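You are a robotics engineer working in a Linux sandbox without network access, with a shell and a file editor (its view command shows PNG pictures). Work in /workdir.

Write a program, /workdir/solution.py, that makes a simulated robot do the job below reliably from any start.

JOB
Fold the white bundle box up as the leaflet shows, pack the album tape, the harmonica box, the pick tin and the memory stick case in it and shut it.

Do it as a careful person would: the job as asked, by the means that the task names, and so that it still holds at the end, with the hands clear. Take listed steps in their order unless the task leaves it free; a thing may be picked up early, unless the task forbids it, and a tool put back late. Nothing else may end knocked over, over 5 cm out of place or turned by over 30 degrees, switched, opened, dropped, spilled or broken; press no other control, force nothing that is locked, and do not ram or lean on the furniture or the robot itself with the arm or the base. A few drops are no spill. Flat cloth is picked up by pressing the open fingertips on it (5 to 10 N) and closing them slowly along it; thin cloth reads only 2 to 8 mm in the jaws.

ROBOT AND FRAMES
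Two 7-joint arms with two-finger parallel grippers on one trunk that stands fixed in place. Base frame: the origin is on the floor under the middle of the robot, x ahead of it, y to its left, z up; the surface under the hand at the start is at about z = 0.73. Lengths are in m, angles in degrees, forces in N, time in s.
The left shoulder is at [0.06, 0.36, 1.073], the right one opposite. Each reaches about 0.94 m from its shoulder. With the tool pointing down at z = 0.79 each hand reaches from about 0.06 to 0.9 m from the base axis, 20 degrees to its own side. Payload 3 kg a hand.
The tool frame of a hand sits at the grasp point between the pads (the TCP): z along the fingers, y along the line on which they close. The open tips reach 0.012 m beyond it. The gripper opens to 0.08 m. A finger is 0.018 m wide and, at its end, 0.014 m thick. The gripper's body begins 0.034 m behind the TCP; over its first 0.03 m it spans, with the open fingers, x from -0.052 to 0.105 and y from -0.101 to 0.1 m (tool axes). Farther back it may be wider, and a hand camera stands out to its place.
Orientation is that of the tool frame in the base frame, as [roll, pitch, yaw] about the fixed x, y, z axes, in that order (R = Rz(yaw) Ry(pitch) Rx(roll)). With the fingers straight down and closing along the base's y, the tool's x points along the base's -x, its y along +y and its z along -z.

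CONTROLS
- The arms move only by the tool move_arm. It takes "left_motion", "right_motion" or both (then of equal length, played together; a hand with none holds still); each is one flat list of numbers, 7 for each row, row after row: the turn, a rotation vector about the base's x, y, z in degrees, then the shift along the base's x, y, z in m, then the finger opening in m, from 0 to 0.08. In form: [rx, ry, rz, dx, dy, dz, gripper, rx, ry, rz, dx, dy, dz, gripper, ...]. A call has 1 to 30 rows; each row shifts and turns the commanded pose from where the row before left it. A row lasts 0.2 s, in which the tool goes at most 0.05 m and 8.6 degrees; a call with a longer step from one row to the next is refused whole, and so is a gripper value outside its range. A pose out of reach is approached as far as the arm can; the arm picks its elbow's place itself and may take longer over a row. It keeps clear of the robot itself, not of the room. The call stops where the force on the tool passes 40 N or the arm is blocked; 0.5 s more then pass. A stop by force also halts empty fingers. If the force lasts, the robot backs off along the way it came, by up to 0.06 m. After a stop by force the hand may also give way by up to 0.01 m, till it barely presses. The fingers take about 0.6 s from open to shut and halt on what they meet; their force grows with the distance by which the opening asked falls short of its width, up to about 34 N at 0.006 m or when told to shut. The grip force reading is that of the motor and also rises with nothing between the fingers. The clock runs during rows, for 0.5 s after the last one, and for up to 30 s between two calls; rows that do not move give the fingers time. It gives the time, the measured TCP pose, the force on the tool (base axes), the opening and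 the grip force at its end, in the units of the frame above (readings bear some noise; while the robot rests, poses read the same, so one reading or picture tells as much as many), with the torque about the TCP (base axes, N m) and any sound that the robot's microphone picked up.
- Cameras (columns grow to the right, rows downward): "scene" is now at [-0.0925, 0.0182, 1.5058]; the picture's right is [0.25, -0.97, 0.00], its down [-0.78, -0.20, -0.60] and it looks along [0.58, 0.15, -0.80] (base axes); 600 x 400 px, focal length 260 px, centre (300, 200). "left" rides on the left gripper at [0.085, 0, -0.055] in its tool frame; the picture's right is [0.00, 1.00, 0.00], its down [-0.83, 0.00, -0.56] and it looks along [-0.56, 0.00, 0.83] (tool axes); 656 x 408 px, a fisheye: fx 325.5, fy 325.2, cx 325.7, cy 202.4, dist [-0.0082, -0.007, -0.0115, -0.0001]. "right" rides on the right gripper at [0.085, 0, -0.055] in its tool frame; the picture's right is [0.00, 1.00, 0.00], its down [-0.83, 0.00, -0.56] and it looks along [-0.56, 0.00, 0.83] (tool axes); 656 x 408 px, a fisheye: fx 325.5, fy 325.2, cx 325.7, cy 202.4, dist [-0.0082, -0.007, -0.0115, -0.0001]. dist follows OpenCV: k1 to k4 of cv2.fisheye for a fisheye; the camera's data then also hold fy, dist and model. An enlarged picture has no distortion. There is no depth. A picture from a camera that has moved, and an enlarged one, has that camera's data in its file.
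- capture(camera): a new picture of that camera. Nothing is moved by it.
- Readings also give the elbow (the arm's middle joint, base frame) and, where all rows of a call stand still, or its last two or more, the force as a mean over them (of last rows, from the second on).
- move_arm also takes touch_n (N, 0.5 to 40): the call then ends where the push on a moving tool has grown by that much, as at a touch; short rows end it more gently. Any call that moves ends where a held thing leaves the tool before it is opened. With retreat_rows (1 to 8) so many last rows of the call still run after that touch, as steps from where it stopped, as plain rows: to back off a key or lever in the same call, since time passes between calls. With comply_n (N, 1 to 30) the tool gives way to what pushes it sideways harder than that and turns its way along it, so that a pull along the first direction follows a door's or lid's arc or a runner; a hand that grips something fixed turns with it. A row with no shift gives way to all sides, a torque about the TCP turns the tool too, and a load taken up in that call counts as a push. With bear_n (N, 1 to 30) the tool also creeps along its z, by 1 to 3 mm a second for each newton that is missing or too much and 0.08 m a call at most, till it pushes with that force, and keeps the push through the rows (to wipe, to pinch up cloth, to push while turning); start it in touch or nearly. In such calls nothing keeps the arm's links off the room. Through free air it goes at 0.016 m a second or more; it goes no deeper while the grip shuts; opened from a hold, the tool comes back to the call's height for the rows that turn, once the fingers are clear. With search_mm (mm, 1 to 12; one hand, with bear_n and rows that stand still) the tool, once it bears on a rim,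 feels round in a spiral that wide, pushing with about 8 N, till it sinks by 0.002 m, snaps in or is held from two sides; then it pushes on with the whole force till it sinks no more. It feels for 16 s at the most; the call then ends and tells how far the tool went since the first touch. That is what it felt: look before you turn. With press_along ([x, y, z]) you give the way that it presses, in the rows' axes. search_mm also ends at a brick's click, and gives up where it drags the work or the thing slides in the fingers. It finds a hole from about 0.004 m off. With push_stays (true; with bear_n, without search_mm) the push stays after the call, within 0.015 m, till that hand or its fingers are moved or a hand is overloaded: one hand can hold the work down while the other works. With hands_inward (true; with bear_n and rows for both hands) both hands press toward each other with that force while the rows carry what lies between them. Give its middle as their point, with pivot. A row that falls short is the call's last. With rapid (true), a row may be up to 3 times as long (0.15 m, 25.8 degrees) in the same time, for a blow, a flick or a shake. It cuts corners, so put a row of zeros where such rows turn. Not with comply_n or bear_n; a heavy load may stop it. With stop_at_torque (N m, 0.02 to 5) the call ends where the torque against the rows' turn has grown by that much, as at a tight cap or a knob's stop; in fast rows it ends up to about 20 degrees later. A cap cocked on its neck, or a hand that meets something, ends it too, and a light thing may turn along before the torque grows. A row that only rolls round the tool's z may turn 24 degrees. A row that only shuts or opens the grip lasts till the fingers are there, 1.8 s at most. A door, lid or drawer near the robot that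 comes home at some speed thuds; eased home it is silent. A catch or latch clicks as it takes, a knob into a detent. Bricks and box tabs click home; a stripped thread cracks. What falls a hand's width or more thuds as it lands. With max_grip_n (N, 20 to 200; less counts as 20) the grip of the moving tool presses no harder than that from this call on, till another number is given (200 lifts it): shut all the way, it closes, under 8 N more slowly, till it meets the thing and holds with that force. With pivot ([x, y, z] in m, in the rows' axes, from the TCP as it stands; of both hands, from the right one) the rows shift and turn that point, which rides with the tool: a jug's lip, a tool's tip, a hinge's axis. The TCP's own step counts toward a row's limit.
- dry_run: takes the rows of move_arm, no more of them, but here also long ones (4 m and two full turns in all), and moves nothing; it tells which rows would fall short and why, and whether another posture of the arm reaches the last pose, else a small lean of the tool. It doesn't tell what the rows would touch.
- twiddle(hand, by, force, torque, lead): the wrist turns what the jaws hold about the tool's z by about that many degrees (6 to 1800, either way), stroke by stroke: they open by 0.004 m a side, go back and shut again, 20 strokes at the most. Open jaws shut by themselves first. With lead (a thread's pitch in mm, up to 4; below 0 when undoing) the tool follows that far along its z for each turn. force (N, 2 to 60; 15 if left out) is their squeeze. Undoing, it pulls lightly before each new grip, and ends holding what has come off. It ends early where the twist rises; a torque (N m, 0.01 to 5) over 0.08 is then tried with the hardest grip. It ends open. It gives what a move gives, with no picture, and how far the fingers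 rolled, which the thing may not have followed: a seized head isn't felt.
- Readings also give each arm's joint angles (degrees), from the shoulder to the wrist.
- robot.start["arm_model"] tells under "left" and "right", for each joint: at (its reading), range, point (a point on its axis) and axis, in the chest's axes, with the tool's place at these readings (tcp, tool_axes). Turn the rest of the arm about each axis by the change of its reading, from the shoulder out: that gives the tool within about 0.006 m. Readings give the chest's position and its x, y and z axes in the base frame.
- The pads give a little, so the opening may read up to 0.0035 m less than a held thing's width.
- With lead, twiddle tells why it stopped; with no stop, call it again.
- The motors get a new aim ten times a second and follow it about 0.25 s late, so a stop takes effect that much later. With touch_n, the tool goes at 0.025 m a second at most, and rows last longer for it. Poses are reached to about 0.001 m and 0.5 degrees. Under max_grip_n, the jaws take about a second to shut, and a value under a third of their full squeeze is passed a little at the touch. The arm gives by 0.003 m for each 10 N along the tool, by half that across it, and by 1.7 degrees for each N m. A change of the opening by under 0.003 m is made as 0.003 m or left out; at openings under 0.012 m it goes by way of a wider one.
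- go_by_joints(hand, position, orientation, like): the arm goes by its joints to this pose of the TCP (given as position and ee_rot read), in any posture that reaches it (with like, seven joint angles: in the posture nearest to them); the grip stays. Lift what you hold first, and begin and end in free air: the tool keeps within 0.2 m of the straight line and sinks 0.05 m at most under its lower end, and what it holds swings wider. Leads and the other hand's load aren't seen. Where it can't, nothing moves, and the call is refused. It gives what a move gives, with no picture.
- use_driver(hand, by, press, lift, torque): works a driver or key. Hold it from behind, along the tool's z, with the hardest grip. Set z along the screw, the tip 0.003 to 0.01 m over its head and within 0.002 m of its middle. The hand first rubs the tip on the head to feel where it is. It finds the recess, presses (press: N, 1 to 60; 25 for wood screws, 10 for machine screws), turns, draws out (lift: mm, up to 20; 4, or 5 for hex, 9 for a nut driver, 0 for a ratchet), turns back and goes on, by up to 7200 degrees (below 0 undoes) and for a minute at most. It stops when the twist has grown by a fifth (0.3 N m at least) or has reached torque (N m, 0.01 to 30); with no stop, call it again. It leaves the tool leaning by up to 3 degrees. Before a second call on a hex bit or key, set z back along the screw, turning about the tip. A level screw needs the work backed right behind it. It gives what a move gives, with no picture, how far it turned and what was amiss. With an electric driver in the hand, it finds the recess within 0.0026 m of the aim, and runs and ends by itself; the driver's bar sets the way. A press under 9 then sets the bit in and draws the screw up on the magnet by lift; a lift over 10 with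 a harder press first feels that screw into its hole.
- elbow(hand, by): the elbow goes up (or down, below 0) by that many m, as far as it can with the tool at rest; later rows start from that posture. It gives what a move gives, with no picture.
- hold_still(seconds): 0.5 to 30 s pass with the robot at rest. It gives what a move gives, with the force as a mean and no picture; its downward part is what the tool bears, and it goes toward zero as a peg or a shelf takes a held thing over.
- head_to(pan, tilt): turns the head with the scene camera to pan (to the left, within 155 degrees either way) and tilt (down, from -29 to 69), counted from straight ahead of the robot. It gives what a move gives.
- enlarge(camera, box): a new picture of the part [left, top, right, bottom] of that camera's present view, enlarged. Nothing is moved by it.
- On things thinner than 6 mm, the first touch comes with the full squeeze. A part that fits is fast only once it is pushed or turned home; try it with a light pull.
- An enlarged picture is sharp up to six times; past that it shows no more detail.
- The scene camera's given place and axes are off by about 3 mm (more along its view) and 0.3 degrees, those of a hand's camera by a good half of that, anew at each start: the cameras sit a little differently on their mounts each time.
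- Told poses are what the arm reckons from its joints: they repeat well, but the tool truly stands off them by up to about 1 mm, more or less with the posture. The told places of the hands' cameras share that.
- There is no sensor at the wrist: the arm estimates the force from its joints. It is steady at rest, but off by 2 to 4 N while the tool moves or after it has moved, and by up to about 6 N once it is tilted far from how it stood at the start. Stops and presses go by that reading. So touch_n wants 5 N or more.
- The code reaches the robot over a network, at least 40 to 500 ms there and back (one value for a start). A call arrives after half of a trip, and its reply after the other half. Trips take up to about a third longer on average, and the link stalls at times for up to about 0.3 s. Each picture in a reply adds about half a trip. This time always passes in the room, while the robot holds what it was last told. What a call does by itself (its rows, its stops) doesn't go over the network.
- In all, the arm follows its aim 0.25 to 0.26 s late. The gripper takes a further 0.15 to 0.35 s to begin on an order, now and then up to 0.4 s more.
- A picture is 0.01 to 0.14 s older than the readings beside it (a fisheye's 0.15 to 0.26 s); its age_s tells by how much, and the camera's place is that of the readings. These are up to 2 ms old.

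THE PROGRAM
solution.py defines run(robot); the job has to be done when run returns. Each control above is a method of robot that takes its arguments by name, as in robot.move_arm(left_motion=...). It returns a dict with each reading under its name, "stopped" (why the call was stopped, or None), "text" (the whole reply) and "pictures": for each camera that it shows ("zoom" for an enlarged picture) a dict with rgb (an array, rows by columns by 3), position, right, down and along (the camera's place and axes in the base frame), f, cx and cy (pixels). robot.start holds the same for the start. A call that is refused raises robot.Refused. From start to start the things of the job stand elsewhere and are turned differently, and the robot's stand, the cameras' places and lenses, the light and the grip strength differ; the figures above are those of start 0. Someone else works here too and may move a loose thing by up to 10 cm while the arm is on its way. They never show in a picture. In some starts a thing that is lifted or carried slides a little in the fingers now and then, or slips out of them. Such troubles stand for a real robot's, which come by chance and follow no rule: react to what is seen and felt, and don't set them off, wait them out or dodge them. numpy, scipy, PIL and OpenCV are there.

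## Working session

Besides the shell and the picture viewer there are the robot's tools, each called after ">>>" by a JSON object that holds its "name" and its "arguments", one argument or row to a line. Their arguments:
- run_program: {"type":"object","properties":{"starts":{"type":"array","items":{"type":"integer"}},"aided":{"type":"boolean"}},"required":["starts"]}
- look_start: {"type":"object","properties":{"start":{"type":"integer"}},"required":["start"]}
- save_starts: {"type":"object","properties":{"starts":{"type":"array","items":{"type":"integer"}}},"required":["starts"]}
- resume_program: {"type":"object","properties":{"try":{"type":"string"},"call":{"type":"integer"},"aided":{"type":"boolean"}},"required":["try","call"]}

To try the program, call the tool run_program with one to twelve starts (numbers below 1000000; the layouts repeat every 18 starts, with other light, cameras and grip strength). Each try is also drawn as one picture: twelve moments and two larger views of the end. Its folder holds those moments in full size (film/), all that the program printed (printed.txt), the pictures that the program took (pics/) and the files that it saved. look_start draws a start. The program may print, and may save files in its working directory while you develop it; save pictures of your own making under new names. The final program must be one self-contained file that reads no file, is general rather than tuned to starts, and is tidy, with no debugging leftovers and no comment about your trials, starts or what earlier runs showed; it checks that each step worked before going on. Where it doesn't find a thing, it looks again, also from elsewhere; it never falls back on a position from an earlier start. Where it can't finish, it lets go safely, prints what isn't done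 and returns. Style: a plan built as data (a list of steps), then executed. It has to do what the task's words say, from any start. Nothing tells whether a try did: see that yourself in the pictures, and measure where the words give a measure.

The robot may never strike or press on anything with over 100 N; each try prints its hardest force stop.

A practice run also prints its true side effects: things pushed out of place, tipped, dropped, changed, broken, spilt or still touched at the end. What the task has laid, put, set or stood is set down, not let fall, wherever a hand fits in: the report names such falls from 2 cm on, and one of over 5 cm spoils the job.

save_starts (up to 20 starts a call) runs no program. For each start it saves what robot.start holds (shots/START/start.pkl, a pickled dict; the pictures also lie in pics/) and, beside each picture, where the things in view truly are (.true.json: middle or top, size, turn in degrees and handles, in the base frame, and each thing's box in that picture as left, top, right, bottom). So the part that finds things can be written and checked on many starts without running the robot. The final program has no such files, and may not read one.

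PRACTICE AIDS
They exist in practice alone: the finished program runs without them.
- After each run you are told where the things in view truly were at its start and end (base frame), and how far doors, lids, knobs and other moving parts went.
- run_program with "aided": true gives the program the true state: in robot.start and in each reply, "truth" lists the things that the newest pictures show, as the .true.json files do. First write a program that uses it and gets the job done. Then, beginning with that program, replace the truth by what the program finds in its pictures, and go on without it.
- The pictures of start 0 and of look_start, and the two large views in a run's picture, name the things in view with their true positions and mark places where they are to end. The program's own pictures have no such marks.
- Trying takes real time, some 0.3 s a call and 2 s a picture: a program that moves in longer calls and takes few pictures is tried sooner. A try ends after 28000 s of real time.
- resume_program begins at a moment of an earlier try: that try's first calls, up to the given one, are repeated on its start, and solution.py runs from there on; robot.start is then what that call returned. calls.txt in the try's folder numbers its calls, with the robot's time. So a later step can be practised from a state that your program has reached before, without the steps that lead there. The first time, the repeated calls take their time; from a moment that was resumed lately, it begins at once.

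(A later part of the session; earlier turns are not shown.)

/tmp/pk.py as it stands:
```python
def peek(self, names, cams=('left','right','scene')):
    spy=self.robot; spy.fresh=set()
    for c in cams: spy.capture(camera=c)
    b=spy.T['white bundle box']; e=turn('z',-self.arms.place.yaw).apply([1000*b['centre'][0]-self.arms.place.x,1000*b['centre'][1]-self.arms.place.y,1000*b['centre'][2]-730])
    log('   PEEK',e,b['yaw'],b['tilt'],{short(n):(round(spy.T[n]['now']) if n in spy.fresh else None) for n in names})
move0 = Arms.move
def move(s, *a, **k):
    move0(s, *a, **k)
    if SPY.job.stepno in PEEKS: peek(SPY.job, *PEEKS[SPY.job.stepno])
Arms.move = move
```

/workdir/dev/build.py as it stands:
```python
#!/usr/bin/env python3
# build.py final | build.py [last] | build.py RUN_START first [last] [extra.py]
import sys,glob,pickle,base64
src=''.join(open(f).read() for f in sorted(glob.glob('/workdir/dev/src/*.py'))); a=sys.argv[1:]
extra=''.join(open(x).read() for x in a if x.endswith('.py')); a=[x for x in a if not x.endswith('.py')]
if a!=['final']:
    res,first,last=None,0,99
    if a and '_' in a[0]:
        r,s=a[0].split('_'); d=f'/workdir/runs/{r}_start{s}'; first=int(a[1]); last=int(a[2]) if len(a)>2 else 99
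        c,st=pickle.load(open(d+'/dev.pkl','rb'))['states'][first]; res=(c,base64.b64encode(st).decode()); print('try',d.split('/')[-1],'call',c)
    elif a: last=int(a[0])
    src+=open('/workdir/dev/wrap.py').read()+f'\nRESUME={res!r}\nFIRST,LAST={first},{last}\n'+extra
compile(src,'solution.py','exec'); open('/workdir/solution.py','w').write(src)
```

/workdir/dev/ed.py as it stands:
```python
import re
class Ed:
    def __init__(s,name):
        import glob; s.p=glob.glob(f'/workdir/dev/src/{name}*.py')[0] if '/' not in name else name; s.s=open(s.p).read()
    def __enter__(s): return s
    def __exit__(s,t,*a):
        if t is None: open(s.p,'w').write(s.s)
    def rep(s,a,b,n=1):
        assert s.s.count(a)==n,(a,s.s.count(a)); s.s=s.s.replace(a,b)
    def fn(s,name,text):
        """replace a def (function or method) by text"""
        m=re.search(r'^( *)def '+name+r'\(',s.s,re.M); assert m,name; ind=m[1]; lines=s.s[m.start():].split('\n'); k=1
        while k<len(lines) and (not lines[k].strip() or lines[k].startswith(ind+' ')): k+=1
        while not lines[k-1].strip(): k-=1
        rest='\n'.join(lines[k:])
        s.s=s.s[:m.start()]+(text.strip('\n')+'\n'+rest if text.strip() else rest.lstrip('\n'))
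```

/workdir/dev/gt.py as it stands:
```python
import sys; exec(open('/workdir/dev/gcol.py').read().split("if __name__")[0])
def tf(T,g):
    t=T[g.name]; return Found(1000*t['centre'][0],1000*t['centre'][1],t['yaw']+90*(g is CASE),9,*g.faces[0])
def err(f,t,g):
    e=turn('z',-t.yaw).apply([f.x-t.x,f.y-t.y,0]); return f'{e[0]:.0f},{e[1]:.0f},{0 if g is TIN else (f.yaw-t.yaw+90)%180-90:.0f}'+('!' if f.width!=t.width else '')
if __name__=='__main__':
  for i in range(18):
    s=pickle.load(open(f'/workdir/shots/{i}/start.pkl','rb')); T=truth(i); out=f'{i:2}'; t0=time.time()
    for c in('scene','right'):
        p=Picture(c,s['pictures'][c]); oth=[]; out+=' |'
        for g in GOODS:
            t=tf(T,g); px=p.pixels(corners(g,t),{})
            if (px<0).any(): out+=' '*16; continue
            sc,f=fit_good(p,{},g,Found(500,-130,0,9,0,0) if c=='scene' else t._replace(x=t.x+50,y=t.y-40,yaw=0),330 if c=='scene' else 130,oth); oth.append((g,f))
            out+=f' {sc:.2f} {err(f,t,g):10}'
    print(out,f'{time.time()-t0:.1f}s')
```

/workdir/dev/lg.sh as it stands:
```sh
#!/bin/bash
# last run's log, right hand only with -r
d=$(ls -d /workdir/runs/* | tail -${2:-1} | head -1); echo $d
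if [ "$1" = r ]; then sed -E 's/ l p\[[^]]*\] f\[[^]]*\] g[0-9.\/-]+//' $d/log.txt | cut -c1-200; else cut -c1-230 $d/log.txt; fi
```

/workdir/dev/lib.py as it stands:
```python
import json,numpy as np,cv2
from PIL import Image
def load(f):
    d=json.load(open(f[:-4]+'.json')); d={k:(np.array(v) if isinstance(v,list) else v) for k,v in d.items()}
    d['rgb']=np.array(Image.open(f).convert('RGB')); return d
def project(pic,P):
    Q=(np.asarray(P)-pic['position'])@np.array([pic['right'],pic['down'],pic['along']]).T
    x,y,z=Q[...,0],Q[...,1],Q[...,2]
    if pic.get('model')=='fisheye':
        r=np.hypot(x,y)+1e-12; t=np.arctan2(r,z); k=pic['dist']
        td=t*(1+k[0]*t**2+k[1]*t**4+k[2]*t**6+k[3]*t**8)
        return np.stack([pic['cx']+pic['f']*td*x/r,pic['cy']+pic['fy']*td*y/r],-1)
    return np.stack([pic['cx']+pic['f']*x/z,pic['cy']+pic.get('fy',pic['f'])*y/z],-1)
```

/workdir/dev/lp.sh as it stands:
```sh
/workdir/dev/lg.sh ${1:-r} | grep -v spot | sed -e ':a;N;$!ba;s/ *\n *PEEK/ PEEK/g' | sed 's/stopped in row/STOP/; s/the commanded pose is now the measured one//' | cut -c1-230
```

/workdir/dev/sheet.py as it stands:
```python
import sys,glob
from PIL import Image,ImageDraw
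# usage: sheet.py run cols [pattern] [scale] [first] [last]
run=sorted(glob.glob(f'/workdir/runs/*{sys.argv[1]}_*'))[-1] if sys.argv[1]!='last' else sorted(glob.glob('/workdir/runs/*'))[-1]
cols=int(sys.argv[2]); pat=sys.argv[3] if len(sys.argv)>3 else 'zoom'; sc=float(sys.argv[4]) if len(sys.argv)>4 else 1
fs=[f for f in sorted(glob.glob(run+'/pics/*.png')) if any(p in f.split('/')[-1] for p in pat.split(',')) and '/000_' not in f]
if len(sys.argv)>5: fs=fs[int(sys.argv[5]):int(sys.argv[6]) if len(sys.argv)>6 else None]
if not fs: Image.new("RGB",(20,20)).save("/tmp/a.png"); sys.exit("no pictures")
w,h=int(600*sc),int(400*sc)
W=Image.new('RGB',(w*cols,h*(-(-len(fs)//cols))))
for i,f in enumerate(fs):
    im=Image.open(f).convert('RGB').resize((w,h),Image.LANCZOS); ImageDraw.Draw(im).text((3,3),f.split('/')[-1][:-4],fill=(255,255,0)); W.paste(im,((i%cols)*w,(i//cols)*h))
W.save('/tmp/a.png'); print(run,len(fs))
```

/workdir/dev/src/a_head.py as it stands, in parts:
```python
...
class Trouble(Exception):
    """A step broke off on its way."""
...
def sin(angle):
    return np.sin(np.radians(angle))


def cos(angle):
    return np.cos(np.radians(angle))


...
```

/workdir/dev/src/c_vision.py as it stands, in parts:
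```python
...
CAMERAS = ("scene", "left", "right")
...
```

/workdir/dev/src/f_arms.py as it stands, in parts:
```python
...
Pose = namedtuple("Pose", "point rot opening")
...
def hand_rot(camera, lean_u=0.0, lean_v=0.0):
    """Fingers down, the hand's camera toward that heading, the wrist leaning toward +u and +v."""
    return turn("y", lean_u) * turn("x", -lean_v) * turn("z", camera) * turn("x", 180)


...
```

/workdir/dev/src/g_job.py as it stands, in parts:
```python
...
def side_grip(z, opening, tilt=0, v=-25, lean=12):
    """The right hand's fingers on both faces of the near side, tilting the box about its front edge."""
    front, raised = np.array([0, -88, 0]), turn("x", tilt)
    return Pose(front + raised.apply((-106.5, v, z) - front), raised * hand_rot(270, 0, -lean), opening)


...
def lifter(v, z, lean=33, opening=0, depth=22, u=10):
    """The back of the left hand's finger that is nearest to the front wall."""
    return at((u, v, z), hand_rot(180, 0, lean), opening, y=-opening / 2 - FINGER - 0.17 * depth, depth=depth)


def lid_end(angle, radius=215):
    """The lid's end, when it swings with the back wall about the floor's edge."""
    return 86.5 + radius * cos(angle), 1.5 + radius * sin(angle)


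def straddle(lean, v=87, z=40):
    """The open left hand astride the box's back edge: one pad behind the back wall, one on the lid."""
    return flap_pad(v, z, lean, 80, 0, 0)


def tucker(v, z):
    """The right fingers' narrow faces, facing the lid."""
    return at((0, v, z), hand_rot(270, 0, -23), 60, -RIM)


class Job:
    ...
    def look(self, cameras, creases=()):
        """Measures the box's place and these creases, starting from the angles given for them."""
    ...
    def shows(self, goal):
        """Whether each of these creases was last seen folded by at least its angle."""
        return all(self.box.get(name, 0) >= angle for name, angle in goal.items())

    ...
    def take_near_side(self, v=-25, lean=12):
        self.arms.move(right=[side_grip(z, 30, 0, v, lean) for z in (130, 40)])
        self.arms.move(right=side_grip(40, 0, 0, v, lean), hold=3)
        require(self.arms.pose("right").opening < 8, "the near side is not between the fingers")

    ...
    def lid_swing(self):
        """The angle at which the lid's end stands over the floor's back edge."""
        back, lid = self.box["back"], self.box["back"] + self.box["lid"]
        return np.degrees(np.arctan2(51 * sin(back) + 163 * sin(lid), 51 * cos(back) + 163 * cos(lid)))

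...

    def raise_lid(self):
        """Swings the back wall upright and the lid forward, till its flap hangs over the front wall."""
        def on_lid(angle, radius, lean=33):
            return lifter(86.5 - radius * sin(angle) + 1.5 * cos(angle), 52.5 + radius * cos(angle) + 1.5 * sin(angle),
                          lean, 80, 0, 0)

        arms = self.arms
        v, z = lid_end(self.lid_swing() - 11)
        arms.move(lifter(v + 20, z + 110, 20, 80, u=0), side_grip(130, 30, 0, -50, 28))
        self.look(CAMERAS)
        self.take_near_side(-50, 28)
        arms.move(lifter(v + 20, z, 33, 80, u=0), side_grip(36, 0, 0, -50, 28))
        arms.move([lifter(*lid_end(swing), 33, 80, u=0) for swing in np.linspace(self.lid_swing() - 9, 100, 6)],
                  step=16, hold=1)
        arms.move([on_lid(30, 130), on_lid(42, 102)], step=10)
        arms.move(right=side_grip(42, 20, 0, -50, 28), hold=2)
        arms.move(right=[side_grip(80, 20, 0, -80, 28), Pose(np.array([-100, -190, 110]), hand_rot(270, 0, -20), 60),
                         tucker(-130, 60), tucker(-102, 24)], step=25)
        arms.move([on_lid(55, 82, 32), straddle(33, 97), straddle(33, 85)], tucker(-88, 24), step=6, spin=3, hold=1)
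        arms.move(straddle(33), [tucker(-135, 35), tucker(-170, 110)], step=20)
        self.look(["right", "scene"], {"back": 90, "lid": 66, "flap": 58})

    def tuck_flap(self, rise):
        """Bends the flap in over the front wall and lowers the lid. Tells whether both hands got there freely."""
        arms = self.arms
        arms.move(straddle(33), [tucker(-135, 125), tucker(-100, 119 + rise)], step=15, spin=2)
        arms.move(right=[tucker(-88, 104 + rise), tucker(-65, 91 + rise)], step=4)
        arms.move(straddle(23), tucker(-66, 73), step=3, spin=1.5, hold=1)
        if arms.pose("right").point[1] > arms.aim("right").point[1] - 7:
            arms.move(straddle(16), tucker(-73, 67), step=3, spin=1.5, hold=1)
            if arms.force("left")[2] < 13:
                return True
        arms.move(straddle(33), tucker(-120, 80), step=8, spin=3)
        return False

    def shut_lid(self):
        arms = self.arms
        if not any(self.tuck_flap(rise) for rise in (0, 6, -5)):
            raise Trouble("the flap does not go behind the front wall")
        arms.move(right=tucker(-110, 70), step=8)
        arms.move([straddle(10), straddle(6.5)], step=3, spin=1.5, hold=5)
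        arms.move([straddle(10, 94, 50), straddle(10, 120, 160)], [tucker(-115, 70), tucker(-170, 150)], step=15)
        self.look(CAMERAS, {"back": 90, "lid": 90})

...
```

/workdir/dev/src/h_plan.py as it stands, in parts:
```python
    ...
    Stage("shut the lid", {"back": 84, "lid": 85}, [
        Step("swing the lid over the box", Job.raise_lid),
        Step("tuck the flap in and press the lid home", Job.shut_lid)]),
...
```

```bash
cd /workdir/dev; export OMP_NUM_THREADS=1; ./lp.sh x | head -30
```

```text
/workdir/runs/105_start8
== 34 swing the lid over the box (call 294)
   295 move t513.1 l p[ -0.7 346.  185.5] f[ 0.9 -0.3  0.1] g80.0/0 r p[-108.9  -48.3  129.9] f[-0.2 -0.9 -0.6] g30.4/0 PEEK [-0.8  2.1  1. ] 5.0 0 {'back': None, 'lid': 9, 'flap': 56}
   LOOK n101 d0.7 1s 300 err -0.5 -1.8 yaw 6.6/5 (nbe 89/85)
   301 move t515.8 l p[ -1.5 344.6 185.6] f[ 0.4  0.3 -0.3] g80.0/0 r p[-108.3  -48.5   39.2] f[ 1.  -1.  -1.4] g30.4/0 PEEK [-0.6  1.1  1. ] 5.0 0 {'back': 26, 'lid': 9, 'flap': 56}
   304 move t517.7 l p[ -1.4 344.6 185.5] f[ 0.5  0.3 -0.4] g80.0/0 r p[-108.4  -48.1   39.3] f[ 0.3 -1.4  2. ] g2.8/23 PEEK [-2.7  0.2  2. ] 5.0 0 {'back': 26, 'lid': 9, 'flap': 56}
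   307 move t519.2 l p[ -1.  338.8  64.5] f[ 2.8 -1.  -1. ] g80.0/0 r p[-108.4  -48.1   39.3] f[-1.5 -3.1  9.3] g2.8/23 PEEK [-2.7  0.2  1. ] 5.0 0 {'back': None, 'lid': 9, 'flap': 56}
   310 move t524.6 l p[ -1.2  91.6 175.7] f[ 2.9  0.1 -0.3] g79.8/0 r p[-108.3  -48.    39.1] f[-1.4 -1.9  9.9] g2.8/23 PEEK [-2.6  1.2  1. ] 5.0 0 {'back': None, 'lid': 21, 'flap': 57}
   313 move t526.9 l p[ -0.9  70.7 112.7] f[2.4 0.7 3.8] g80.0/0 r p[-108.4  -47.9   39. ] f[-1.5 -1.1  9.4] g2.8/23 PEEK [-1.6  1.1  1. ] 5.0 0 {'back': 90, 'lid': 41, 'flap': None}
   316 move t528.3 l p[ -0.7  71.4 112.5] f[2.9 1.2 3.7] g80.0/0 r p[-108.1  -48.9   41.3] f[-0.  -2.7 -0.3] g19.8/0 PEEK [-1.6  1.1  1. ] 5.0 0 {'back': 90, 'lid': 41, 'flap': None}
   319 move t531.8 l p[ -1.   70.8 112.3] f[2.4 0.1 2.7] g80.0/0 r p[  -1.8 -113.9   31.4] f[ 0.5 -0.5  0. ] g60.0/0 PEEK [-1.8 -0.8  1. ] 5.0 0 {'back': 90, 'lid': 40, 'flap': None}
   322 move t534.5 l p[ 0. 62. 75.] f[1.5 5.5 3.3] g79.1/0 r p[  -1.8 -101.8   30.3] f[ 0.7 -8.2 -2.1] g60.0/0 PEEK [-1.8 -0.8  1. ] 5.0 0 {'back': 91, 'lid': 62, 'flap': 29}
   325 move t536.9 l p[-0.9 60.7 74.3] f[ 2.6 -1.2  1.4] g80.0/0 r p[  -2.4 -182.   117.1] f[ 2.  -0.6 -1.2] g60.0/0 PEEK [-2.1 -4.8  1. ] 5.0 0 {'back': 90, 'lid': 62, 'flap': 43}
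   LOOK n96 d0.8 2s 329 err 2.5 -0.2 yaw 5.0/5 back=90~2/90 lid=63~3/62 flap=49~5/43
== 35 tuck the flap in and press the lid home (call 329)
   330 move t541.3 l p[-0.9 60.6 74. ] f[ 2.2 -0.5  1.3] g79.8/0 r p[  -1.4 -111.5  126.7] f[ 1.2  0.1 -1. ] g60.0/0 PEEK [-1.9 -3.8  1. ] 5.0 0 {'back': 90, 'lid': 63, 'flap': 44}
   333 move t544.4 l p[-0.8 61.2 74.1] f[1.1 1.9 2. ] g80.0/0 r p[ -2.1 -77.   98. ] f[-0.5 -4.2  1. ] g60.0/0 PEEK [-1.9 -3.8  1. ] 5.0 0 {'back': 85, 'lid': 69, 'flap': 111}
   336 move t546.8 l p[-0.2 55.9 70.5] f[1.5 2.9 3.7] g79.8/0 r p[ -1.6 -78.3  79. ] f[ 0.1 -4.4 -0.9] g60.0/0 PEEK [-1.9 -3.8  1. ] 5.0 0 {'back': 86, 'lid': 77, 'flap': 119}
   339 move t548.7 l p[ 0.  53.4 66.5] f[1.6 4.  4.3] g79.6/0 r p[ -2.2 -85.8  72.8] f[ 1.3 -6.3 -2.5] g60.0/0 PEEK [-1.8 -2.8  1. ] 5.0 0 {'back': 87, 'lid': 84, 'flap': 113}
   342 move t550.5 l p[-0.3 51.7 65.2] f[-0.2  0.5  1.8] g80.0/0 r p[  -2.4 -121.1   76.8] f[-0.2 -0.8 -1. ] g60.0/0 PEEK [-1.9 -3.8  1. ] 5.0 0 {'back': 87, 'lid': 85, 'flap': 92}
   345 move t553.6 l p[-0.8 48.7 59.4] f[2.1 0.  1.9] g80.0/0 r p[  -2.3 -121.4   76.7] f[-0.5 -0.6  0.2] g60.0/0 PEEK [-1.9 -3.8  1. ] 5.0 0 {'back': 88, 'lid': 94, 'flap': 86}
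   348 move t556.1 l p[ -1.1  82.3 180.9] f[ 1.1 -1.   0. ] g80.0/0 r p[  -2.3 -180.7  156.9] f[ 0.2  0.3 -1.3] g60.0/0 PEEK [-1.9 -3.8  1. ] 5.0 0 {'back': 88, 'lid': 94, 'flap': 86}
   LOOK n226 d0.4 0s 353 err 1.5 -0.2 yaw 5.2/5 back=87~1/88 lid=116~2/94 (flap 43/86)
 !! The box is folded, packed and shut.
```

```bash
cd /workdir/dev; export OMP_NUM_THREADS=1; cat vt.py gload.py; grep -h LOOK /workdir/runs/101_start8/log.txt /workdir/runs/100_start8/log.txt | tail -12; cat sim.py | head -80
```

```text
import sys,json,glob,pickle,time
sys.path.insert(0,'/workdir/dev')
from lib import load
for f in sorted(glob.glob('/workdir/dev/src/[a-d]*.py')): exec(compile(open(f).read(),f,'exec'))
from PIL import Image,ImageDraw
np.set_printoptions(precision=1,suppress=True,linewidth=200)
def pic(f):
    c=f.split('_')[-1][:-4]; return Picture('scene' if c=='zoom' else c,load(f))
def overlay(p,state,reach=2,k=2):
    im=Image.fromarray(np.clip(p.rgb,0,255).astype('uint8')).resize((p.rgb.shape[1]*k,p.rgb.shape[0]*k),Image.BICUBIC); d=ImageDraw.Draw(im)
    m=edge_marks(placed_panels(state))
    for (i,o,_),c in zip(visible_marks(p,state),('red','blue')):
        for x,y in (p.pixels(mark_places(m,i,o),state)+.5)*k: d.ellipse([x-1.5,y-1.5,x+1.5,y+1.5],fill=c)
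    for e,c in zip(measure_edges(p,state,reach),('yellow','cyan')):
        for x,y in (e.pixel+.5)*k: d.ellipse([x-1,y-1,x+1,y+1],fill=c)
    return im
def truth(i): return {t['name']:t for c in('scene','left','right') for t in json.load(open(f'/workdir/shots/{i}/pics/000_{c}.true.json'))['things']}
def mounts(*cams): return mount_spreads(cams)
def sheet(ims,cols,f='/tmp/a.png'):
    w,h=max(i.size[0] for i in ims),max(i.size[1] for i in ims); W=Image.new('RGB',(w*cols,h*-(-len(ims)//cols)))
    for i,im in enumerate(ims): W.paste(im,(i%cols*w,i//cols*h))
    W.save(f)
exec(open('/workdir/dev/gt.py').read().split("if __name__=='__main__':\n  for")[0])
def load(run):
    out=[]; d=pickle.load(open(f'/workdir/runs/{run}/dev.pkl','rb'))
    js={}
    for f in glob.glob(f'/workdir/runs/{run}/pics/*.json'):
        if 'true' not in f: js[f]=json.load(open(f))
    for r in d['fits']:
        c=[f for f in js if r['camera'] in f and np.allclose(js[f]['position'],r['data']['position'],atol=2e-4)]
        if not c: continue
        c=min(c,key=lambda f:abs(int(f.split('/')[-1][:3])-r['call']))
        r['picture']=Picture(r['camera'],{**r['data'],'rgb':np.asarray(Image.open(c[:-4]+'png').convert('RGB'))},r['white']); G={g.name:g for g in GOODS}
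        r['good']=G[r['good']]; r['others']=[(G[n],Found(*x)) for n,x in r['others']]; r['guess']=Found(*r['guess']); r['run']=run; out.append(r)
    return out
   LOOK n154 d0.3 0s 299 err 0.1 3.8 yaw 4.8/5 (nbe 89/85)
   LOOK n91 d1.7 1s 309 err 1.0 1.8 yaw 5.4/5 back=91~2/90 lid=65~3/65 flap=56~4/56
   LOOK n171 d0.6 2s 318 err 1.4 0.6 yaw 5.3/5 back=64~1/64 lid=111~1/56 flap=88~15/12
   LOOK n241 d0.3 0s 326 err 0.5 -1.5 yaw 5.2/5 back=49~0/? lid=47~1/47
   LOOK n183 d0.3 0s 330 err 0.2 -2.0 yaw 5.2/5
   LOOK n222 d0.3 1s 344 err 0.4 -1.7 yaw 4.6/5 back=49~0/? lid=48~1/47
   LOOK n191 d0.2 0s 348 err 0.1 -2.4 yaw 4.5/5
   LOOK n235 d0.3 0s 362 err 0.5 -1.4 yaw 4.0/4 back=49~0/? lid=48~1/47
   LOOK n194 d0.3 1s 366 err 0.1 -1.6 yaw 4.0/4
# offline kinematic check of the plan:  sim.py [layouts] [first step] [last step]
import sys,glob,pickle
sys.path.insert(0,'/workdir/dev')
import kin as K
for f in sorted(glob.glob('/workdir/dev/src/*.py')): exec(compile(open(f).read(),f,'exec'))
np.set_printoptions(precision=0,suppress=True,linewidth=200)
LAY=pickle.load(open('/workdir/dev/layouts.pkl','rb'))
PLAN=[st for stage in PLAN for st in stage.steps]
class Refused(Exception): pass
class Fake:
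    Refused=Refused
    def __init__(s,i):
        s.start=pickle.load(open(f'/workdir/shots/{i}/start.pkl','rb')); s.t=0; s.i=i
        s.q={h:np.array(s.start[h+'_joint angles']) for h in HANDS}; s.g={h:80. for h in HANDS}
        s.cmd={h:(1000*np.array(s.start[h+'_position']),turn('xyz',s.start[h+'_ee_rot'])) for h in HANDS}
        s.table,_,T=LAY[i]; s.T=T; lf=T.get('box leaflet')
        s.leaf=(np.array(lf['centre'][:2])*1000,lf['yaw']+90) if lf else (np.array([s.table[2]+108,LAY[i][1][1]+50]),0)
        s.wall=s.table[1] if i!=8 else 770; s.reset(); s.goods=[n for n in('album tape','harmonica box','pick tin','memory stick case')]
    def reset(s): s.w={}
    def rec(s,k,v,info=''):
        if k not in s.w or v<s.w[k][0]: s.w[k]=(v,info)
    def check(s):
        S={h:K.spheres(h,s.q[h],s.g[h]) for h in HANDS}
        A={h:np.vstack([v for k,v in S[h].items() if k not in('base','sh','upper')]) for h in HANDS}
        d=np.linalg.norm(A['left'][:,None,:3]-A['right'][None,:,:3],axis=2)-A['left'][:,None,3]-A['right'][None,:,3]
        if d.min()<s.w.get('gap',(1e9,))[0]: s.rec('gap',d.min(),'/'.join(K.gap(S['left'],S['right'])[1:]) if d.min()<30 else '')
        g=K.gap({k:S['left'][k] for k in('base','sh','upper')},{k:v for k,v in S['right'].items() if k not in('base','sh','upper','fingers')}); s.rec('sh',g[0],g[1]+'/'+g[2]); g=K.gap({'base':S['left']['base']},{k:S['right'][k] for k in('body','cam','l7')}); s.rec('base',g[0],g[2])
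        for h in HANDS:
            a=A[h]; l=turn('z',-s.leaf[1]).apply(a[:,:3]-(*s.leaf[0],730))
            z=np.clip(l[:,2],0,265); front=-96.5+z*96.5/265*1.0
            dx=np.maximum(front-l[:,0],0)*cos(20); dy=np.maximum(abs(l[:,1])-210,0); dz=np.maximum(l[:,2]-265,0)
            s.rec('leaf',(np.sqrt(dx**2+dy**2+dz**2)-a[:,3]).min(),h[0])
            s.rec('wall',*min(((np.hypot(np.maximum(s.wall-v[:,1],0),np.maximum(s.table[0]-25-v[:,0],0))-v[:,3]).min(),k) for k,v in S[h].items()))
            lo,hi=np.array(K.M[h]['range']).T; m=np.minimum(s.q[h]-lo,hi-s.q[h]); s.rec('lim',m.min(),f'{h[0]}{m.argmin()+1}')
            own=K.gap({k:S[h][k] for k in('body','cam','l7','grip','l6','wrist')},{k:S[h][k] for k in('base','sh','upper')}); s.rec('own',own[0],h[0]+own[1]+'/'+own[2])
            for n in s.goods:
                t=s.T[n]; l=abs(turn('z',-t['yaw']).apply(a[:,:3]-1000*np.array(t['centre'])))-500*np.array(t['size'])
                s.rec('goods',(np.linalg.norm(np.maximum(l,0),axis=1)-a[:,3]).min(),n[:5])
    def reply(s):
        r={'stopped':None,'text':'heard: click, click','t':s.t}
        for h in HANDS: r.update({h+'_position':s.cmd[h][0]/1000,h+'_ee_rot':s.cmd[h][1].as_euler('xyz',degrees=True),h+'_opening':s.g[h]/1000,h+'_force':np.array([19.*(1 if h=='left' else -1),0,20]),h+'_joint angles':s.q[h]})
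        return r
    def hold_still(s,seconds): s.t+=seconds; return s.reply()
    def move_arm(s,left_motion=None,right_motion=None,**k):
        R={h:np.reshape(m,(-1,7)) for h,m in zip(HANDS,(left_motion,right_motion)) if m is not None}; n=len(next(iter(R.values()))); assert n<=30; acc=0
        for i in range(n):
            for h in R:
                r=R[h][i]; assert np.linalg.norm(r[:3])<=8.6 and np.linalg.norm(r[3:6])<=.05
                s.cmd[h]=(s.cmd[h][0]+r[3:6]*1000,Rotation.from_rotvec(r[:3],degrees=True)*s.cmd[h][1]); s.g[h]=r[6]*1000+8*(h=='right' and abs(r[6]*1000+8-getattr(s,'width',-99))<.1)
                acc+=np.linalg.norm(r[3:6])*1000+3*np.linalg.norm(r[:3])
            if acc>20 or i==n-1:
                acc=0
                for h in R:
                    s.q[h],e=K.ik(h,s.cmd[h][0],s.cmd[h][1].as_matrix(),s.q[h],it=12); s.rec('reach',-e,h[0])
                s.check()
        s.t+=.2*n+.9; return s.reply()
    def go_by_joints(s,hand,position,orientation,like):
        p,R=1000*np.array(position),turn('xyz',orientation); q,e=K.ik(hand,p,R.as_matrix(),like)
        if e>1: s.rec('refused',-e,hand[0]); raise Refused()
        q0=s.q[hand]; n=int(abs(q-q0).max()/10)+1
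        for k in range(n): s.q[hand]=q0+(q-q0)*(k+1)/n; s.check()
        s.cmd[hand]=(p,R); s.t+=1+n*.25; return s.reply()
near_end=lambda p,s,g,*a: g.length/2
class Dry(Job):
    def picture(s,*c): pass
    def look(s,cameras,creases=()):
        s.robot.t+=1+.3*len(cameras); s.box.update(dict(creases)); return {k:0 for k in dict(creases)}
    def find_blank(s):
        t,b,_=LAY[s.robot.i]; s.adopt(dict(zip(('x','y','yaw'),b))); s.stations=stations(Table(*t)); T=s.robot.T; s.white=dict(right=0)
        for g in GOODS: t=T[g.name]; s.goods[g]=Found(1000*t['centre'][0],1000*t['centre'][1],t['yaw']+90*(g is CASE),9,*g.faces[0])
    def see_good(s,g,*a,**k):
        s.robot.width=g.faces[0][0]; s.robot.t+=1.2
        if g.name in s.robot.goods: s.robot.goods.remove(g.name)
        elif g is TAPE and s.goods[g].floor==CARD: s.goods[g]=s.goods[g]._replace(width=69,height=17)
        return True
    def calibrate(s): s.reach_edges(SIDES)
time.sleep=lambda t: 0
LIM={'base':42,'sh':22,'gap':20,'leaf':8,'wall':15,'lim':5,'own':10,'goods':8,'reach':-1,'refused':0}
def sim(i,verbose=False,last=99):
    r=Fake(i); j=Dry(r); out=[]
```

```bash
cd /workdir/dev; export OMP_NUM_THREADS=1; python3 sheet.py last 3 png 1.05 -3
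```

```text
/workdir/runs/105_start8 3
```

View /tmp/a.png

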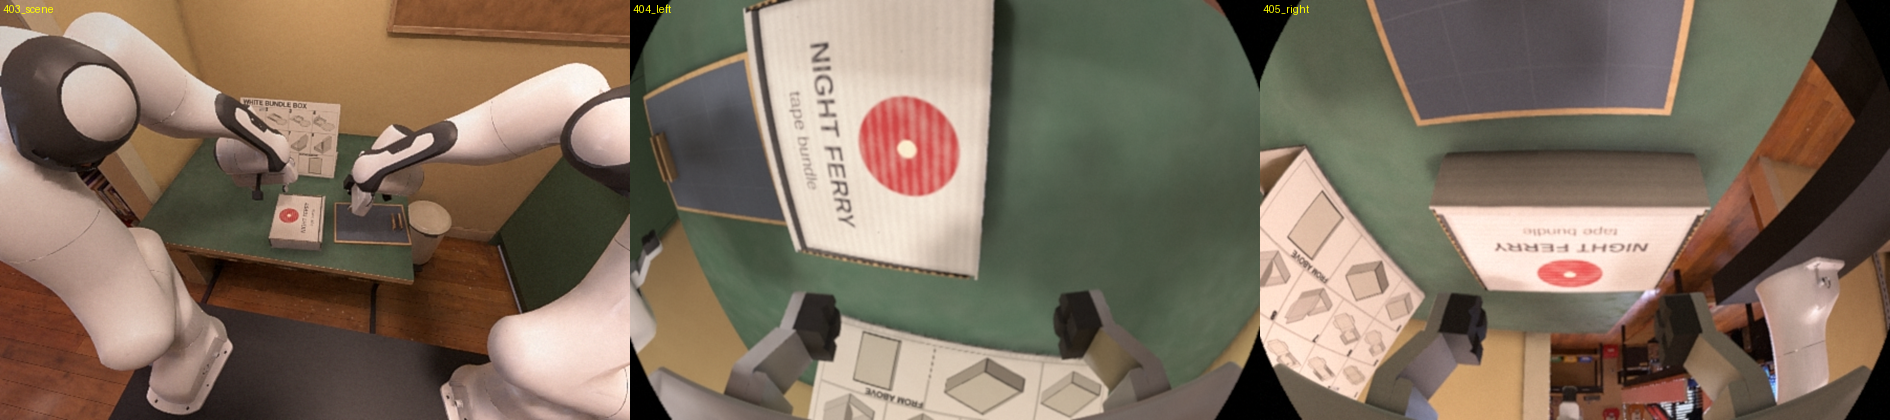

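```bash
cd /workdir/dev; export OMP_NUM_THREADS=1; cat > /tmp/e.py <<'EOF'
import sys; sys.path.insert(0,'/workdir/dev')
from ed import Ed
with Ed('g_') as e:
    e.fn('raise_lid', '''    def swing_lid(self):
        """Swings the back wall upright and the lid half over the box, which the right hand holds meanwhile."""
        def on_lid(angle, radius):
            return lifter(86.5 - radius * sin(angle) + 1.5 * cos(angle), 52.5 + radius * cos(angle) + 1.5 * sin(angle),
                          33, 80, 0, 0)

        arms = self.arms
        v, z = lid_end(self.lid_swing() - 11)
        arms.move(lifter(v + 20, z + 110, 20, 80, u=0), side_grip(130, 30, 0, -50, 28))
        self.look(CAMERAS)
        self.take_near_side(-50, 28)
        arms.move(lifter(v + 20, z, 33, 80, u=0), side_grip(36, 0, 0, -50, 28))
        arms.move([lifter(*lid_end(swing), 33, 80, u=0) for swing in np.linspace(self.lid_swing() - 9, 100, 6)],
                  step=16, hold=1)
        arms.move([on_lid(30, 130), on_lid(42, 102)], step=10)
        arms.move(right=side_grip(42, 20, 0, -50, 28), hold=2)
        arms.move(right=[side_grip(80, 20, 0, -80, 28), Pose(np.array([-100, -190, 110]), hand_rot(270, 0, -20), 60),
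                         tucker(-170, 110)], step=25)
        arms.move(on_lid(55, 82), step=6)

    def catch_lid(self):
        """Takes a lid that stands half open from behind, while the right fingers keep the box from sliding."""
        arms = self.arms
        arms.move([straddle(25, 210, 170), straddle(42, 200, 48)], [tucker(-135, 110), tucker(-110, 26)])
        arms.move(right=tucker(-90, 24), step=6)
        arms.move(straddle(42, 92), step=8)
        arms.move(right=[tucker(-135, 35), tucker(-170, 110)], step=20)

    def lower_lid(self):
        """Brings the flap over the front wall. The box may slide off the rear pad; tucking pushes it back there."""
        (self.swing_lid if self.box["lid"] < 30 else self.catch_lid)()
        self.arms.move([straddle(33, 95), straddle(33)], step=6, spin=3, hold=1)
        place = self.arms.place
        self.look(["right", "scene"], {"back": 90, "lid": 63})
        self.arms.place = place
        if not self.shows({"back": 78, "lid": 50}):
            raise Trouble("the lid is not over the box")
''')
    e.rep("arms.move(straddle(33), [tucker(-135, 125), tucker(-100, 119 + rise)], step=15, spin=2)","arms.move(right=[tucker(-135, 128), tucker(-102, 124 + rise)], step=15)")
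    e.rep("[tucker(-88, 104 + rise), tucker(-65, 91 + rise)]","[tucker(-88, 106 + rise), tucker(-66, 91 + rise)]")
    e.rep("straddle(23), tucker(-66, 73)","straddle(23), tucker(-67.5, 73)")
    e.rep("tucker(-73, 67)","tucker(-74, 67)")
    e.rep("straddle(6.5)","straddle(7.5)")
with Ed('h_') as e: e.rep("Job.raise_lid","Job.lower_lid")
EOF
python3 /tmp/e.py; cat > /tmp/y.py <<'EOF'
PEEKS = {k: (['back','lid','flap'], ('right','scene')) for k in (34,35)}
shut0 = Job.shut_lid
def tuck_once(job, rise, n=[0], t0=Job.tuck_flap):
    n[0] += 1
    if n[0] == 1:
        job.arms.move(right=[tucker(-135, 128), tucker(-102, 124 + rise)], step=15)
        job.arms.move(right=[tucker(-88, 106 + rise), tucker(-66, 91 + rise)], step=4)
        job.arms.move(straddle(33), tucker(-120, 80), step=8, spin=3)
        raise Trouble('test')
    return t0(job, rise)
Job.tuck_flap = tuck_once
EOF
python3 build.py 102_8 34 99 /tmp/pk.py /tmp/y.py
```

```text
try 102_start8 call 294
```

>>> {"name": "resume_program", "arguments": {
  "try": "102_start8",
  "call": 294,
  "aided": true
}}

```text
start 8: the program ran to its end; ended at 618 s after 107 calls; force stops 3, the hardest at 45 N; side effects: none; picture: runs/106_start8/film.png
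truly, at the start (base frame, m): white bundle box middle [0.561, 0.267, 0.731], turned -2.0 degrees; album tape middle [0.572, -0.175, 0.773], turned -173.0 degrees; white bundle box inside top [0.562, 0.269, 0.733], turned -2.0 degrees; harmonica box middle [0.561, -0.085, 0.751], turned -173.0 degrees; pick tin middle [0.599, 0.005, 0.748], turned -173.0 degrees; memory stick case middle [0.505, -0.007, 0.747], turned -173.0 degrees; bundle goods board middle [0.56, -0.08, 0.742], turned -173.0 degrees; white bundle box front wall middle [0.558, 0.155, 0.731], turned to -0.0 degrees (shut 90.0, open 0.0); white bundle box wall top middle [0.557, 0.126, 0.731], turned to -0.0 degrees (shut 90.0, open 0.0); white bundle box left side middle [0.429, 0.271, 0.731], turned to 0.0 degrees (shut 90.0, open 0.0); white bundle box back wall middle [0.565, 0.379, 0.731], turned to -0.0 degrees (shut 90.0, open 0.0); white bundle box right side middle [0.694, 0.263, 0.731], turned to 0.0 degrees (shut 90.0, open 0.0); white bundle box inner wall middle [0.556, 0.097, 0.731], turned to -0.0 degrees (shut 90.0, open 0.0); white bundle box left front ear middle [0.426, 0.158, 0.731], turned to -0.0 degrees (shut 90.0, open 0.0); white bundle box right front ear middle [0.69, 0.15, 0.731], turned to -0.0 degrees (shut 90.0, open 0.0); white bundle box left back ear middle [0.433, 0.383, 0.731], turned to 0.0 degrees (shut 90.0, open 0.0)
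truly, at the end (base frame, m): white bundle box middle [0.513, 0.122, 0.731], turned 6.0 degrees; album tape middle [0.476, 0.097, 0.741], turned -174.0 degrees; white bundle box inside top [0.513, 0.124, 0.733], turned 6.0 degrees; harmonica box middle [0.469, 0.173, 0.745], turned -174.0 degrees; pick tin middle [0.557, 0.17, 0.742], turned -162.0 degrees; memory stick case middle [0.571, 0.099, 0.741], turned 95.0 degrees; white bundle box lid flap middle [0.485, 0.404, 0.826], turned to 66.6 degrees (shut 90.0, open 0.0); white bundle box left front ear middle [0.444, 0.031, 0.757], turned to 89.6 degrees (shut 90.0, open 0.0); white bundle box wall top middle [0.521, 0.039, 0.783], turned to 85.4 degrees (shut 90.0, open 0.0); white bundle box left side middle [0.407, 0.111, 0.757], turned to 90.1 degrees (shut 90.0, open 0.0); white bundle box inner wall middle [0.521, 0.043, 0.758], turned to 93.7 degrees (shut 90.0, open 0.0); white bundle box front wall middle [0.522, 0.036, 0.757], turned to 89.5 degrees (shut 90.0, open 0.0); white bundle box left back ear middle [0.427, 0.2, 0.757], turned to 84.4 degrees (shut 90.0, open 0.0); white bundle box lid middle [0.492, 0.332, 0.769], turned to 24.7 degrees (shut 90.0, open 0.0); white bundle box right lid wing middle [0.591, 0.336, 0.788], turned to 98.3 degrees (shut 90.0, open 0.0); white bundle box left lid wing middle [0.391, 0.316, 0.788], turned to 89.9 degrees (shut 90.0, open 0.0)
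truly, parts that move: white bundle box front wall turns from 90 (shut) to 0 (open) degrees: -0 at the start, -0 to 90.2 on the way, 89.5 at the end; white bundle box wall top turns from 90 (shut) to 0 (open) degrees: -0 at the start, -0 to 85.5 on the way, 85.4 at the end; white bundle box left side turns from 90 (shut) to 0 (open) degrees: 0 at the start, 0 to 90.3 on the way, 90.1 at the end; white bundle box back wall turns from 90 (shut) to 0 (open) degrees: -0 at the start, -0 to 90.5 on the way, 1.2 at the end; white bundle box right side turns from 90 (shut) to 0 (open) degrees: 0 at the start, 0 to 89.6 on the way, 89.5 at the end; white bundle box inner wall turns from 90 (shut) to 0 (open) degrees: -0 at the start, -0 to 93.9 on the way, 93.7 at the end; white bundle box left front ear turns from 90 (shut) to 0 (open) degrees: -0 at the start, -0 to 90.1 on the way, 89.6 at the end; white bundle box right front ear turns from 90 (shut) to 0 (open) degrees: -0 at the start, -0 to 90.1 on the way, 89.6 at the end
35 TROUBLE at call 338
 ! shut the lid: test
34 TROUBLE at call 352
 ! shut the lid: stopped in row 16 (left hand): the force on the tool passed its limit at 45 N
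34 TROUBLE at call 366
 ! shut the lid: stopped in row 16 (right hand): the force on the tool passed its limit at 40 N
34 TROUBLE at call 392
 ! shut the lid: stopped in row 4 (left hand): the force on the tool passed its limit at 40 N
 ! Not done: shut the lid
END ns=90 fs=90 nfe=90 ffe=90 nbe=84 fbe=88 front=90 top=85 inner=94 back=1 lid=25 nw=90 fw=98 flap=67
```

```bash
cd /workdir/dev; export OMP_NUM_THREADS=1; ./lp.sh x | tail -n +8 | cut -c1-215 | head -60
```

```text
   310 move t525.5 l p[ -1.2  91.9 175.9] f[ 3.7 -0.5 -0.6] g79.8/0 r p[-108.5  -48.1   39.2] f[-2.  -0.9  9.5] g2.8/23 PEEK [-2.6  1.2  1. ] 5.0 0 {'back': None, 'lid': 21, 'flap': 57}
   313 move t527.8 l p[ -1.   70.3 113. ] f[ 2.7 -0.8  5.1] g80.0/0 r p[-108.4  -48.1   39.1] f[-1.6 -0.8  8.4] g2.8/23 PEEK [-1.6  1.1  1. ] 5.0 0 {'back': 90, 'lid': 41, 'flap': None}
   316 move t529.2 l p[ -0.8  71.  113.2] f[ 2.8 -0.1  5.4] g80.0/0 r p[-108.4  -48.5   40.9] f[ 0.3 -1.  -2.2] g19.8/0 PEEK [-1.6  1.1  1. ] 5.0 0 {'back': 90, 'lid': 40, 'flap': None}
   319 move t532.5 l p[ -1.1  70.6 112.3] f[1.6 0.2 2.1] g80.0/0 r p[  -2.5 -181.9  116.8] f[-0.2  0.3 -1. ] g60.0/0 PEEK [-1.7  0.1  1. ] 5.0 0 {'back': 90, 'lid': 41, 'flap': 56}
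   322 move t534.2 l p[-0.8 71.7 84.1] f[ 2.  -1.9  1.8] g80.0/0 r p[  -2.7 -181.9  116.9] f[ 0.   0.3 -1.1] g60.0/0 PEEK [-1.7  0.1  1. ] 5.0 0 {'back': 90, 'lid': 53, 'flap': 56}
   325 move t535.9 l p[-0.6 60.6 74. ] f[ 2.5  0.9 -0.5] g79.8/0 r p[  -2.7 -181.9  116.9] f[ 0.4  0.5 -0.9] g60.0/0 PEEK [-2.2 -5.8  1. ] 5.0 0 {'back': 90, 'lid': 62, 'flap': 56}
   LOOK n134 d0.7 0s 329 err 1.5 -0.2 yaw 5.4/5 back=89~1/90 lid=64~1/62
== 35 tuck the flap in and press the lid home (call 329)
   330 move t538.8 l p[-0.6 60.4 74.1] f[ 2.4  0.3 -0.5] g80.0/0 r p[  -2.3 -113.5  131.2] f[ 1.7 -1.1 -0.8] g60.0/0 PEEK [-2.2 -5.8  1. ] 5.0 0 {'back': 90, 'lid': 62, 'flap': 56}
   333 move t542.1 l p[-0.8 60.7 74.2] f[ 1.4  1.4 -0.2] g79.8/0 r p[ -2.6 -78.7  98.4] f[ 1.3 -2.8  0.4] g60.0/0 PEEK [-2.1 -4.8  1. ] 5.0 0 {'back': 85, 'lid': 70, 'flap': 109}
   336 move t544.2 l p[-0.7 60.2 74.1] f[ 2.1 -0.3  0.2] g80.0/0 r p[  -2.  -131.7   87.8] f[ 0.   0.5 -1.3] g60.0/0 PEEK [-2.1 -4.8  1. ] 5.0 0 {'back': 88, 'lid': 66, 'flap': 59}
 @ ['take_step:1480', 'take_step:1356', 'shut_lid:1265'] test
 !! shut the lid: test
   339 move t547.0 l p[-0.7 60.3 74. ] f[ 2.4 -0.2  0.2] g80.0/0 r p[  -4.2 -149.9  190. ] f[ 0.5 -0.5 -0.5] g69.9/0 PEEK [-2.1 -4.8  1. ] 5.0 0 {'back': 88, 'lid': 65, 'flap': 59}
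   342 move t549.9 l p[ -2.   87.  191.2] f[ 1.7 -1.5  0.3] g80.0/0 r p[  -4.  -150.   189.9] f[ 0.1 -0.9 -0.1] g69.9/0 PEEK [-2.1 -4.8  1. ] 5.0 0 {'back': 65, 'lid': 45, 'flap': 58}
   345 go_b t554.4 l p[ 70.1 250.  249.3] f[ 0.8 -0.9 -0.2] g80.0/0 r p[  -4.1 -149.9  189.9] f[ 1.6 -0.6 -0.6] g69.9/0 
   346 move t555.6 l p[ 70.1 249.9 250.6] f[ 0.9 -0.6  0.6] g60.0/0 r p[  -4.1 -149.9  189.9] f[ 1.4 -0.8 -0.6] g69.9/0 
   347 go_b t558.9 l p[ 69.9 249.9 250.7] f[ 0.5 -2.4  0.7] g60.0/0 r p[ -30.1 -129.9  210.2] f[ 0.7 -1.5 -1.6] g69.9/0 
   348 move t560.2 l p[ 70.1 249.9 250.7] f[ 0.2 -2.2  0.4] g60.0/0 r p[ -30.1 -129.7  209.4] f[-0.3  0.1 -1.2] g60.0/0 
   LOOK n107 d0.3 0s 351 err 0.6 -2.2 yaw 3.4/4 back=93~1/? lid=61~1/36
== 34 swing the lid over the box (call 351)
   352 move t565.0 l p[  2.5 182.2 120. ] f[ 2.3 -2.3  1.2] g80.0/0 r p[   0.6 -128.2   53.7] f[ 1.7 -0.6 -0.7] g60.0/0 STOP 16 (left hand): the force on the tool passed its limit at 45 N (the readings are from afte
 @ ['lower_lid:1242', 'catch_lid:1235', 'move:1518', 'move:598'] STOP 16 (left hand): the force on the tool passed its limit at 45 N
 !! shut the lid: STOP 16 (left hand): the force on the tool passed its limit at 45 N
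   353 move t568.5 l p[  2.1 181.7 120.2] f[ 3.1 -1.1  2.6] g80.0/0 r p[   0.3 -148.3  191.3] f[ 1.6 -0.5 -1.2] g69.9/0 PEEK [-2.2 -8.7  1. ] 3.0 0 {'back': 0, 'lid': 65, 'flap': 76}
   356 move t571.1 l p[  1.1 212.1 189.6] f[ 3.  -1.3 -0.4] g80.0/0 r p[   0.6 -148.3  191.2] f[ 1.  -0.1 -1.1] g69.9/0 PEEK [-3.2 -8.6  1. ] 3.0 0 {'back': 14, 'lid': 36, 'flap': 66}
   359 go_b t573.1 l p[ 70.2 250.  250. ] f[1.7 0.3 0. ] g80.0/0 r p[   0.5 -148.4  191.3] f[ 0.8 -0.7 -2.4] g69.9/0 
   360 move t574.4 l p[ 70.  250.1 250. ] f[ 0.7 -0.1  0.2] g60.0/0 r p[   0.5 -148.3  191.2] f[ 1.  -0.9 -2.4] g69.9/0 
   361 go_b t577.7 l p[ 70.  250.  249.9] f[ 0.7 -0.7 -0.3] g60.0/0 r p[ -30.1 -130.4  210.3] f[ 0.8 -1.6 -1.9] g69.9/0 
   362 move t579.0 l p[ 70. 250. 250.] f[ 0.7 -0.9 -0.3] g60.0/0 r p[ -30.1 -129.3  209.3] f[ 1.6 -0.5 -1.8] g60.0/0 
   LOOK n125 d0.3 1s 365 err 1.0 -2.0 yaw 3.1/3 (ffe 95/90) (nbe 89/84) back=90~2/? lid=28~3/36 (flap 56/66)
== 34 swing the lid over the box (call 365)
   366 move t583.8 l p[  0.7 181.7 125.5] f[ 4.4  1.7 -1. ] g80.0/0 r p[   0.9 -131.    68.6] f[ 2.8 -0.5  5. ] g60.0/0 STOP 16 (right hand): the force on the tool passed its limit at 40 N (the readings are from aft
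 @ ['lower_lid:1242', 'catch_lid:1235', 'move:1518', 'move:598'] STOP 16 (right hand): the force on the tool passed its limit at 40 N
 !! shut the lid: STOP 16 (right hand): the force on the tool passed its limit at 40 N
   367 move t587.8 l p[  0.5 180.6 128.3] f[ 1.9 -0.   1.6] g80.0/0 r p[   0.4 -151.8  186.5] f[ 1.3  0.6 -0.3] g69.9/0 PEEK [  2.2 -50.3   1. ] 5.0 0 {'back': 0, 'lid': 21, 'flap': 113}
   370 move t590.1 l p[  0.2 208.1 192.5] f[ 1.2 -1.2 -0.1] g80.0/0 r p[   0.5 -151.6  186. ] f[ 1.6 -0.3 -0.8] g69.9/0 PEEK [  2.1 -51.3   1. ] 5.0 0 {'back': None, 'lid': 25, 'flap': 67}
   373 go_b t592.1 l p[ 70.4 250.  250.3] f[ 1.4 -0.4  1.6] g80.0/0 r p[   0.4 -151.7  186.1] f[ 1.8  0.6 -0.7] g69.9/0 
   374 move t593.4 l p[ 69.6 249.9 249.4] f[ 1.3 -0.8  0.5] g60.0/0 r p[   0.4 -151.6  186.1] f[ 1.8  0.6 -0.8] g69.9/0 
   375 go_b t596.9 l p[ 69.5 249.9 249.4] f[ 0.7 -0.6  0.4] g60.0/0 r p[ -30.1 -129.7  210. ] f[ 1.  -0.7 -1.1] g69.9/0 
   376 move t598.1 l p[ 69.5 249.8 249.4] f[ 0.8 -0.8  0.3] g60.0/0 r p[ -30.1 -129.7  209.9] f[ 1.1 -1.2 -1.7] g60.0/0 
   LOOK n323 d0.4 3s 379 err 0.8 -1.0 yaw 5.4/5 (ffe 95/90) back=-0~1/? lid=26~1/25
== 34 swing the lid over the box (call 379)
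   380 move t604.2 l p[ -0.9 369.7 114.9] f[ 0.4 -0.4  0.4] g79.8/0 r p[-106.6  -50.7  129.3] f[ 0.6 -1.  -0.6] g29.9/0 PEEK [-0.8  1.   1. ] 5.0 0 {'back': None, 'lid': 25, 'flap': 67}
   LOOK n213 d0.3 0s 385 err -0.1 -0.1 yaw 5.2/5 (nbe 89/84)
   386 move t606.7 l p[ -0.9 368.7 115.2] f[ 0.4 -0.5  0.8] g79.8/0 r p[-107.5  -50.2   39.5] f[ 1.2 -0.9  0.1] g29.9/0 PEEK [0.1 0.1 1. ] 5.0 0 {'back': 1, 'lid': 25, 'flap': 67}
   389 move t608.9 l p[ -0.8 368.7 115.2] f[ 0.5 -0.7  0.8] g79.8/0 r p[-107.5  -50.4   39.8] f[ 0.8 -1.6 -0.2] g2.8/23 PEEK [-0.9  0.1  1. ] 5.0 0 {'back': 1, 'lid': 25, 'flap': 67}
   392 move t610.4 l p[ -0.5 363.5  36.4] f[ 0.9 -3.5  5.9] g78.9/0 r p[-107.1  -50.4   39.7] f[ 0.2 -2.7 -0.3] g2.8/23 STOP 4 (left hand): the force on the tool passed its limit at 40 N (the readings are from after
 @ ['lower_lid:1242', 'swing_lid:1223', 'move:1518', 'move:598'] STOP 4 (left hand): the force on the tool passed its limit at 40 N
 !! shut the lid: STOP 4 (left hand): the force on the tool passed its limit at 40 N
   393 move t614.2 l p[ -0.4 363.4  36.3] f[ 0.8 -3.2  5.9] g78.9/0 r p[-106.7  -74.   189.8] f[ 1.4 -1.5 -1.9] g12.6/0 PEEK [-0.9  0.1  1. ] 6.0 0 {'back': None, 'lid': 25, 'flap': 67}
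   396 move t617.8 l p[  0.5 387.9 189. ] f[ 2.6 -0.7 -0.3] g79.8/0 r p[-106.7  -73.5  189.5] f[ 1.4  0.3 -1.8] g12.6/0 PEEK [-0.9  0.1  1. ] 6.0 0 {'back': None, 'lid': 25, 'flap': 67}
 !! Not done: shut the lid
```

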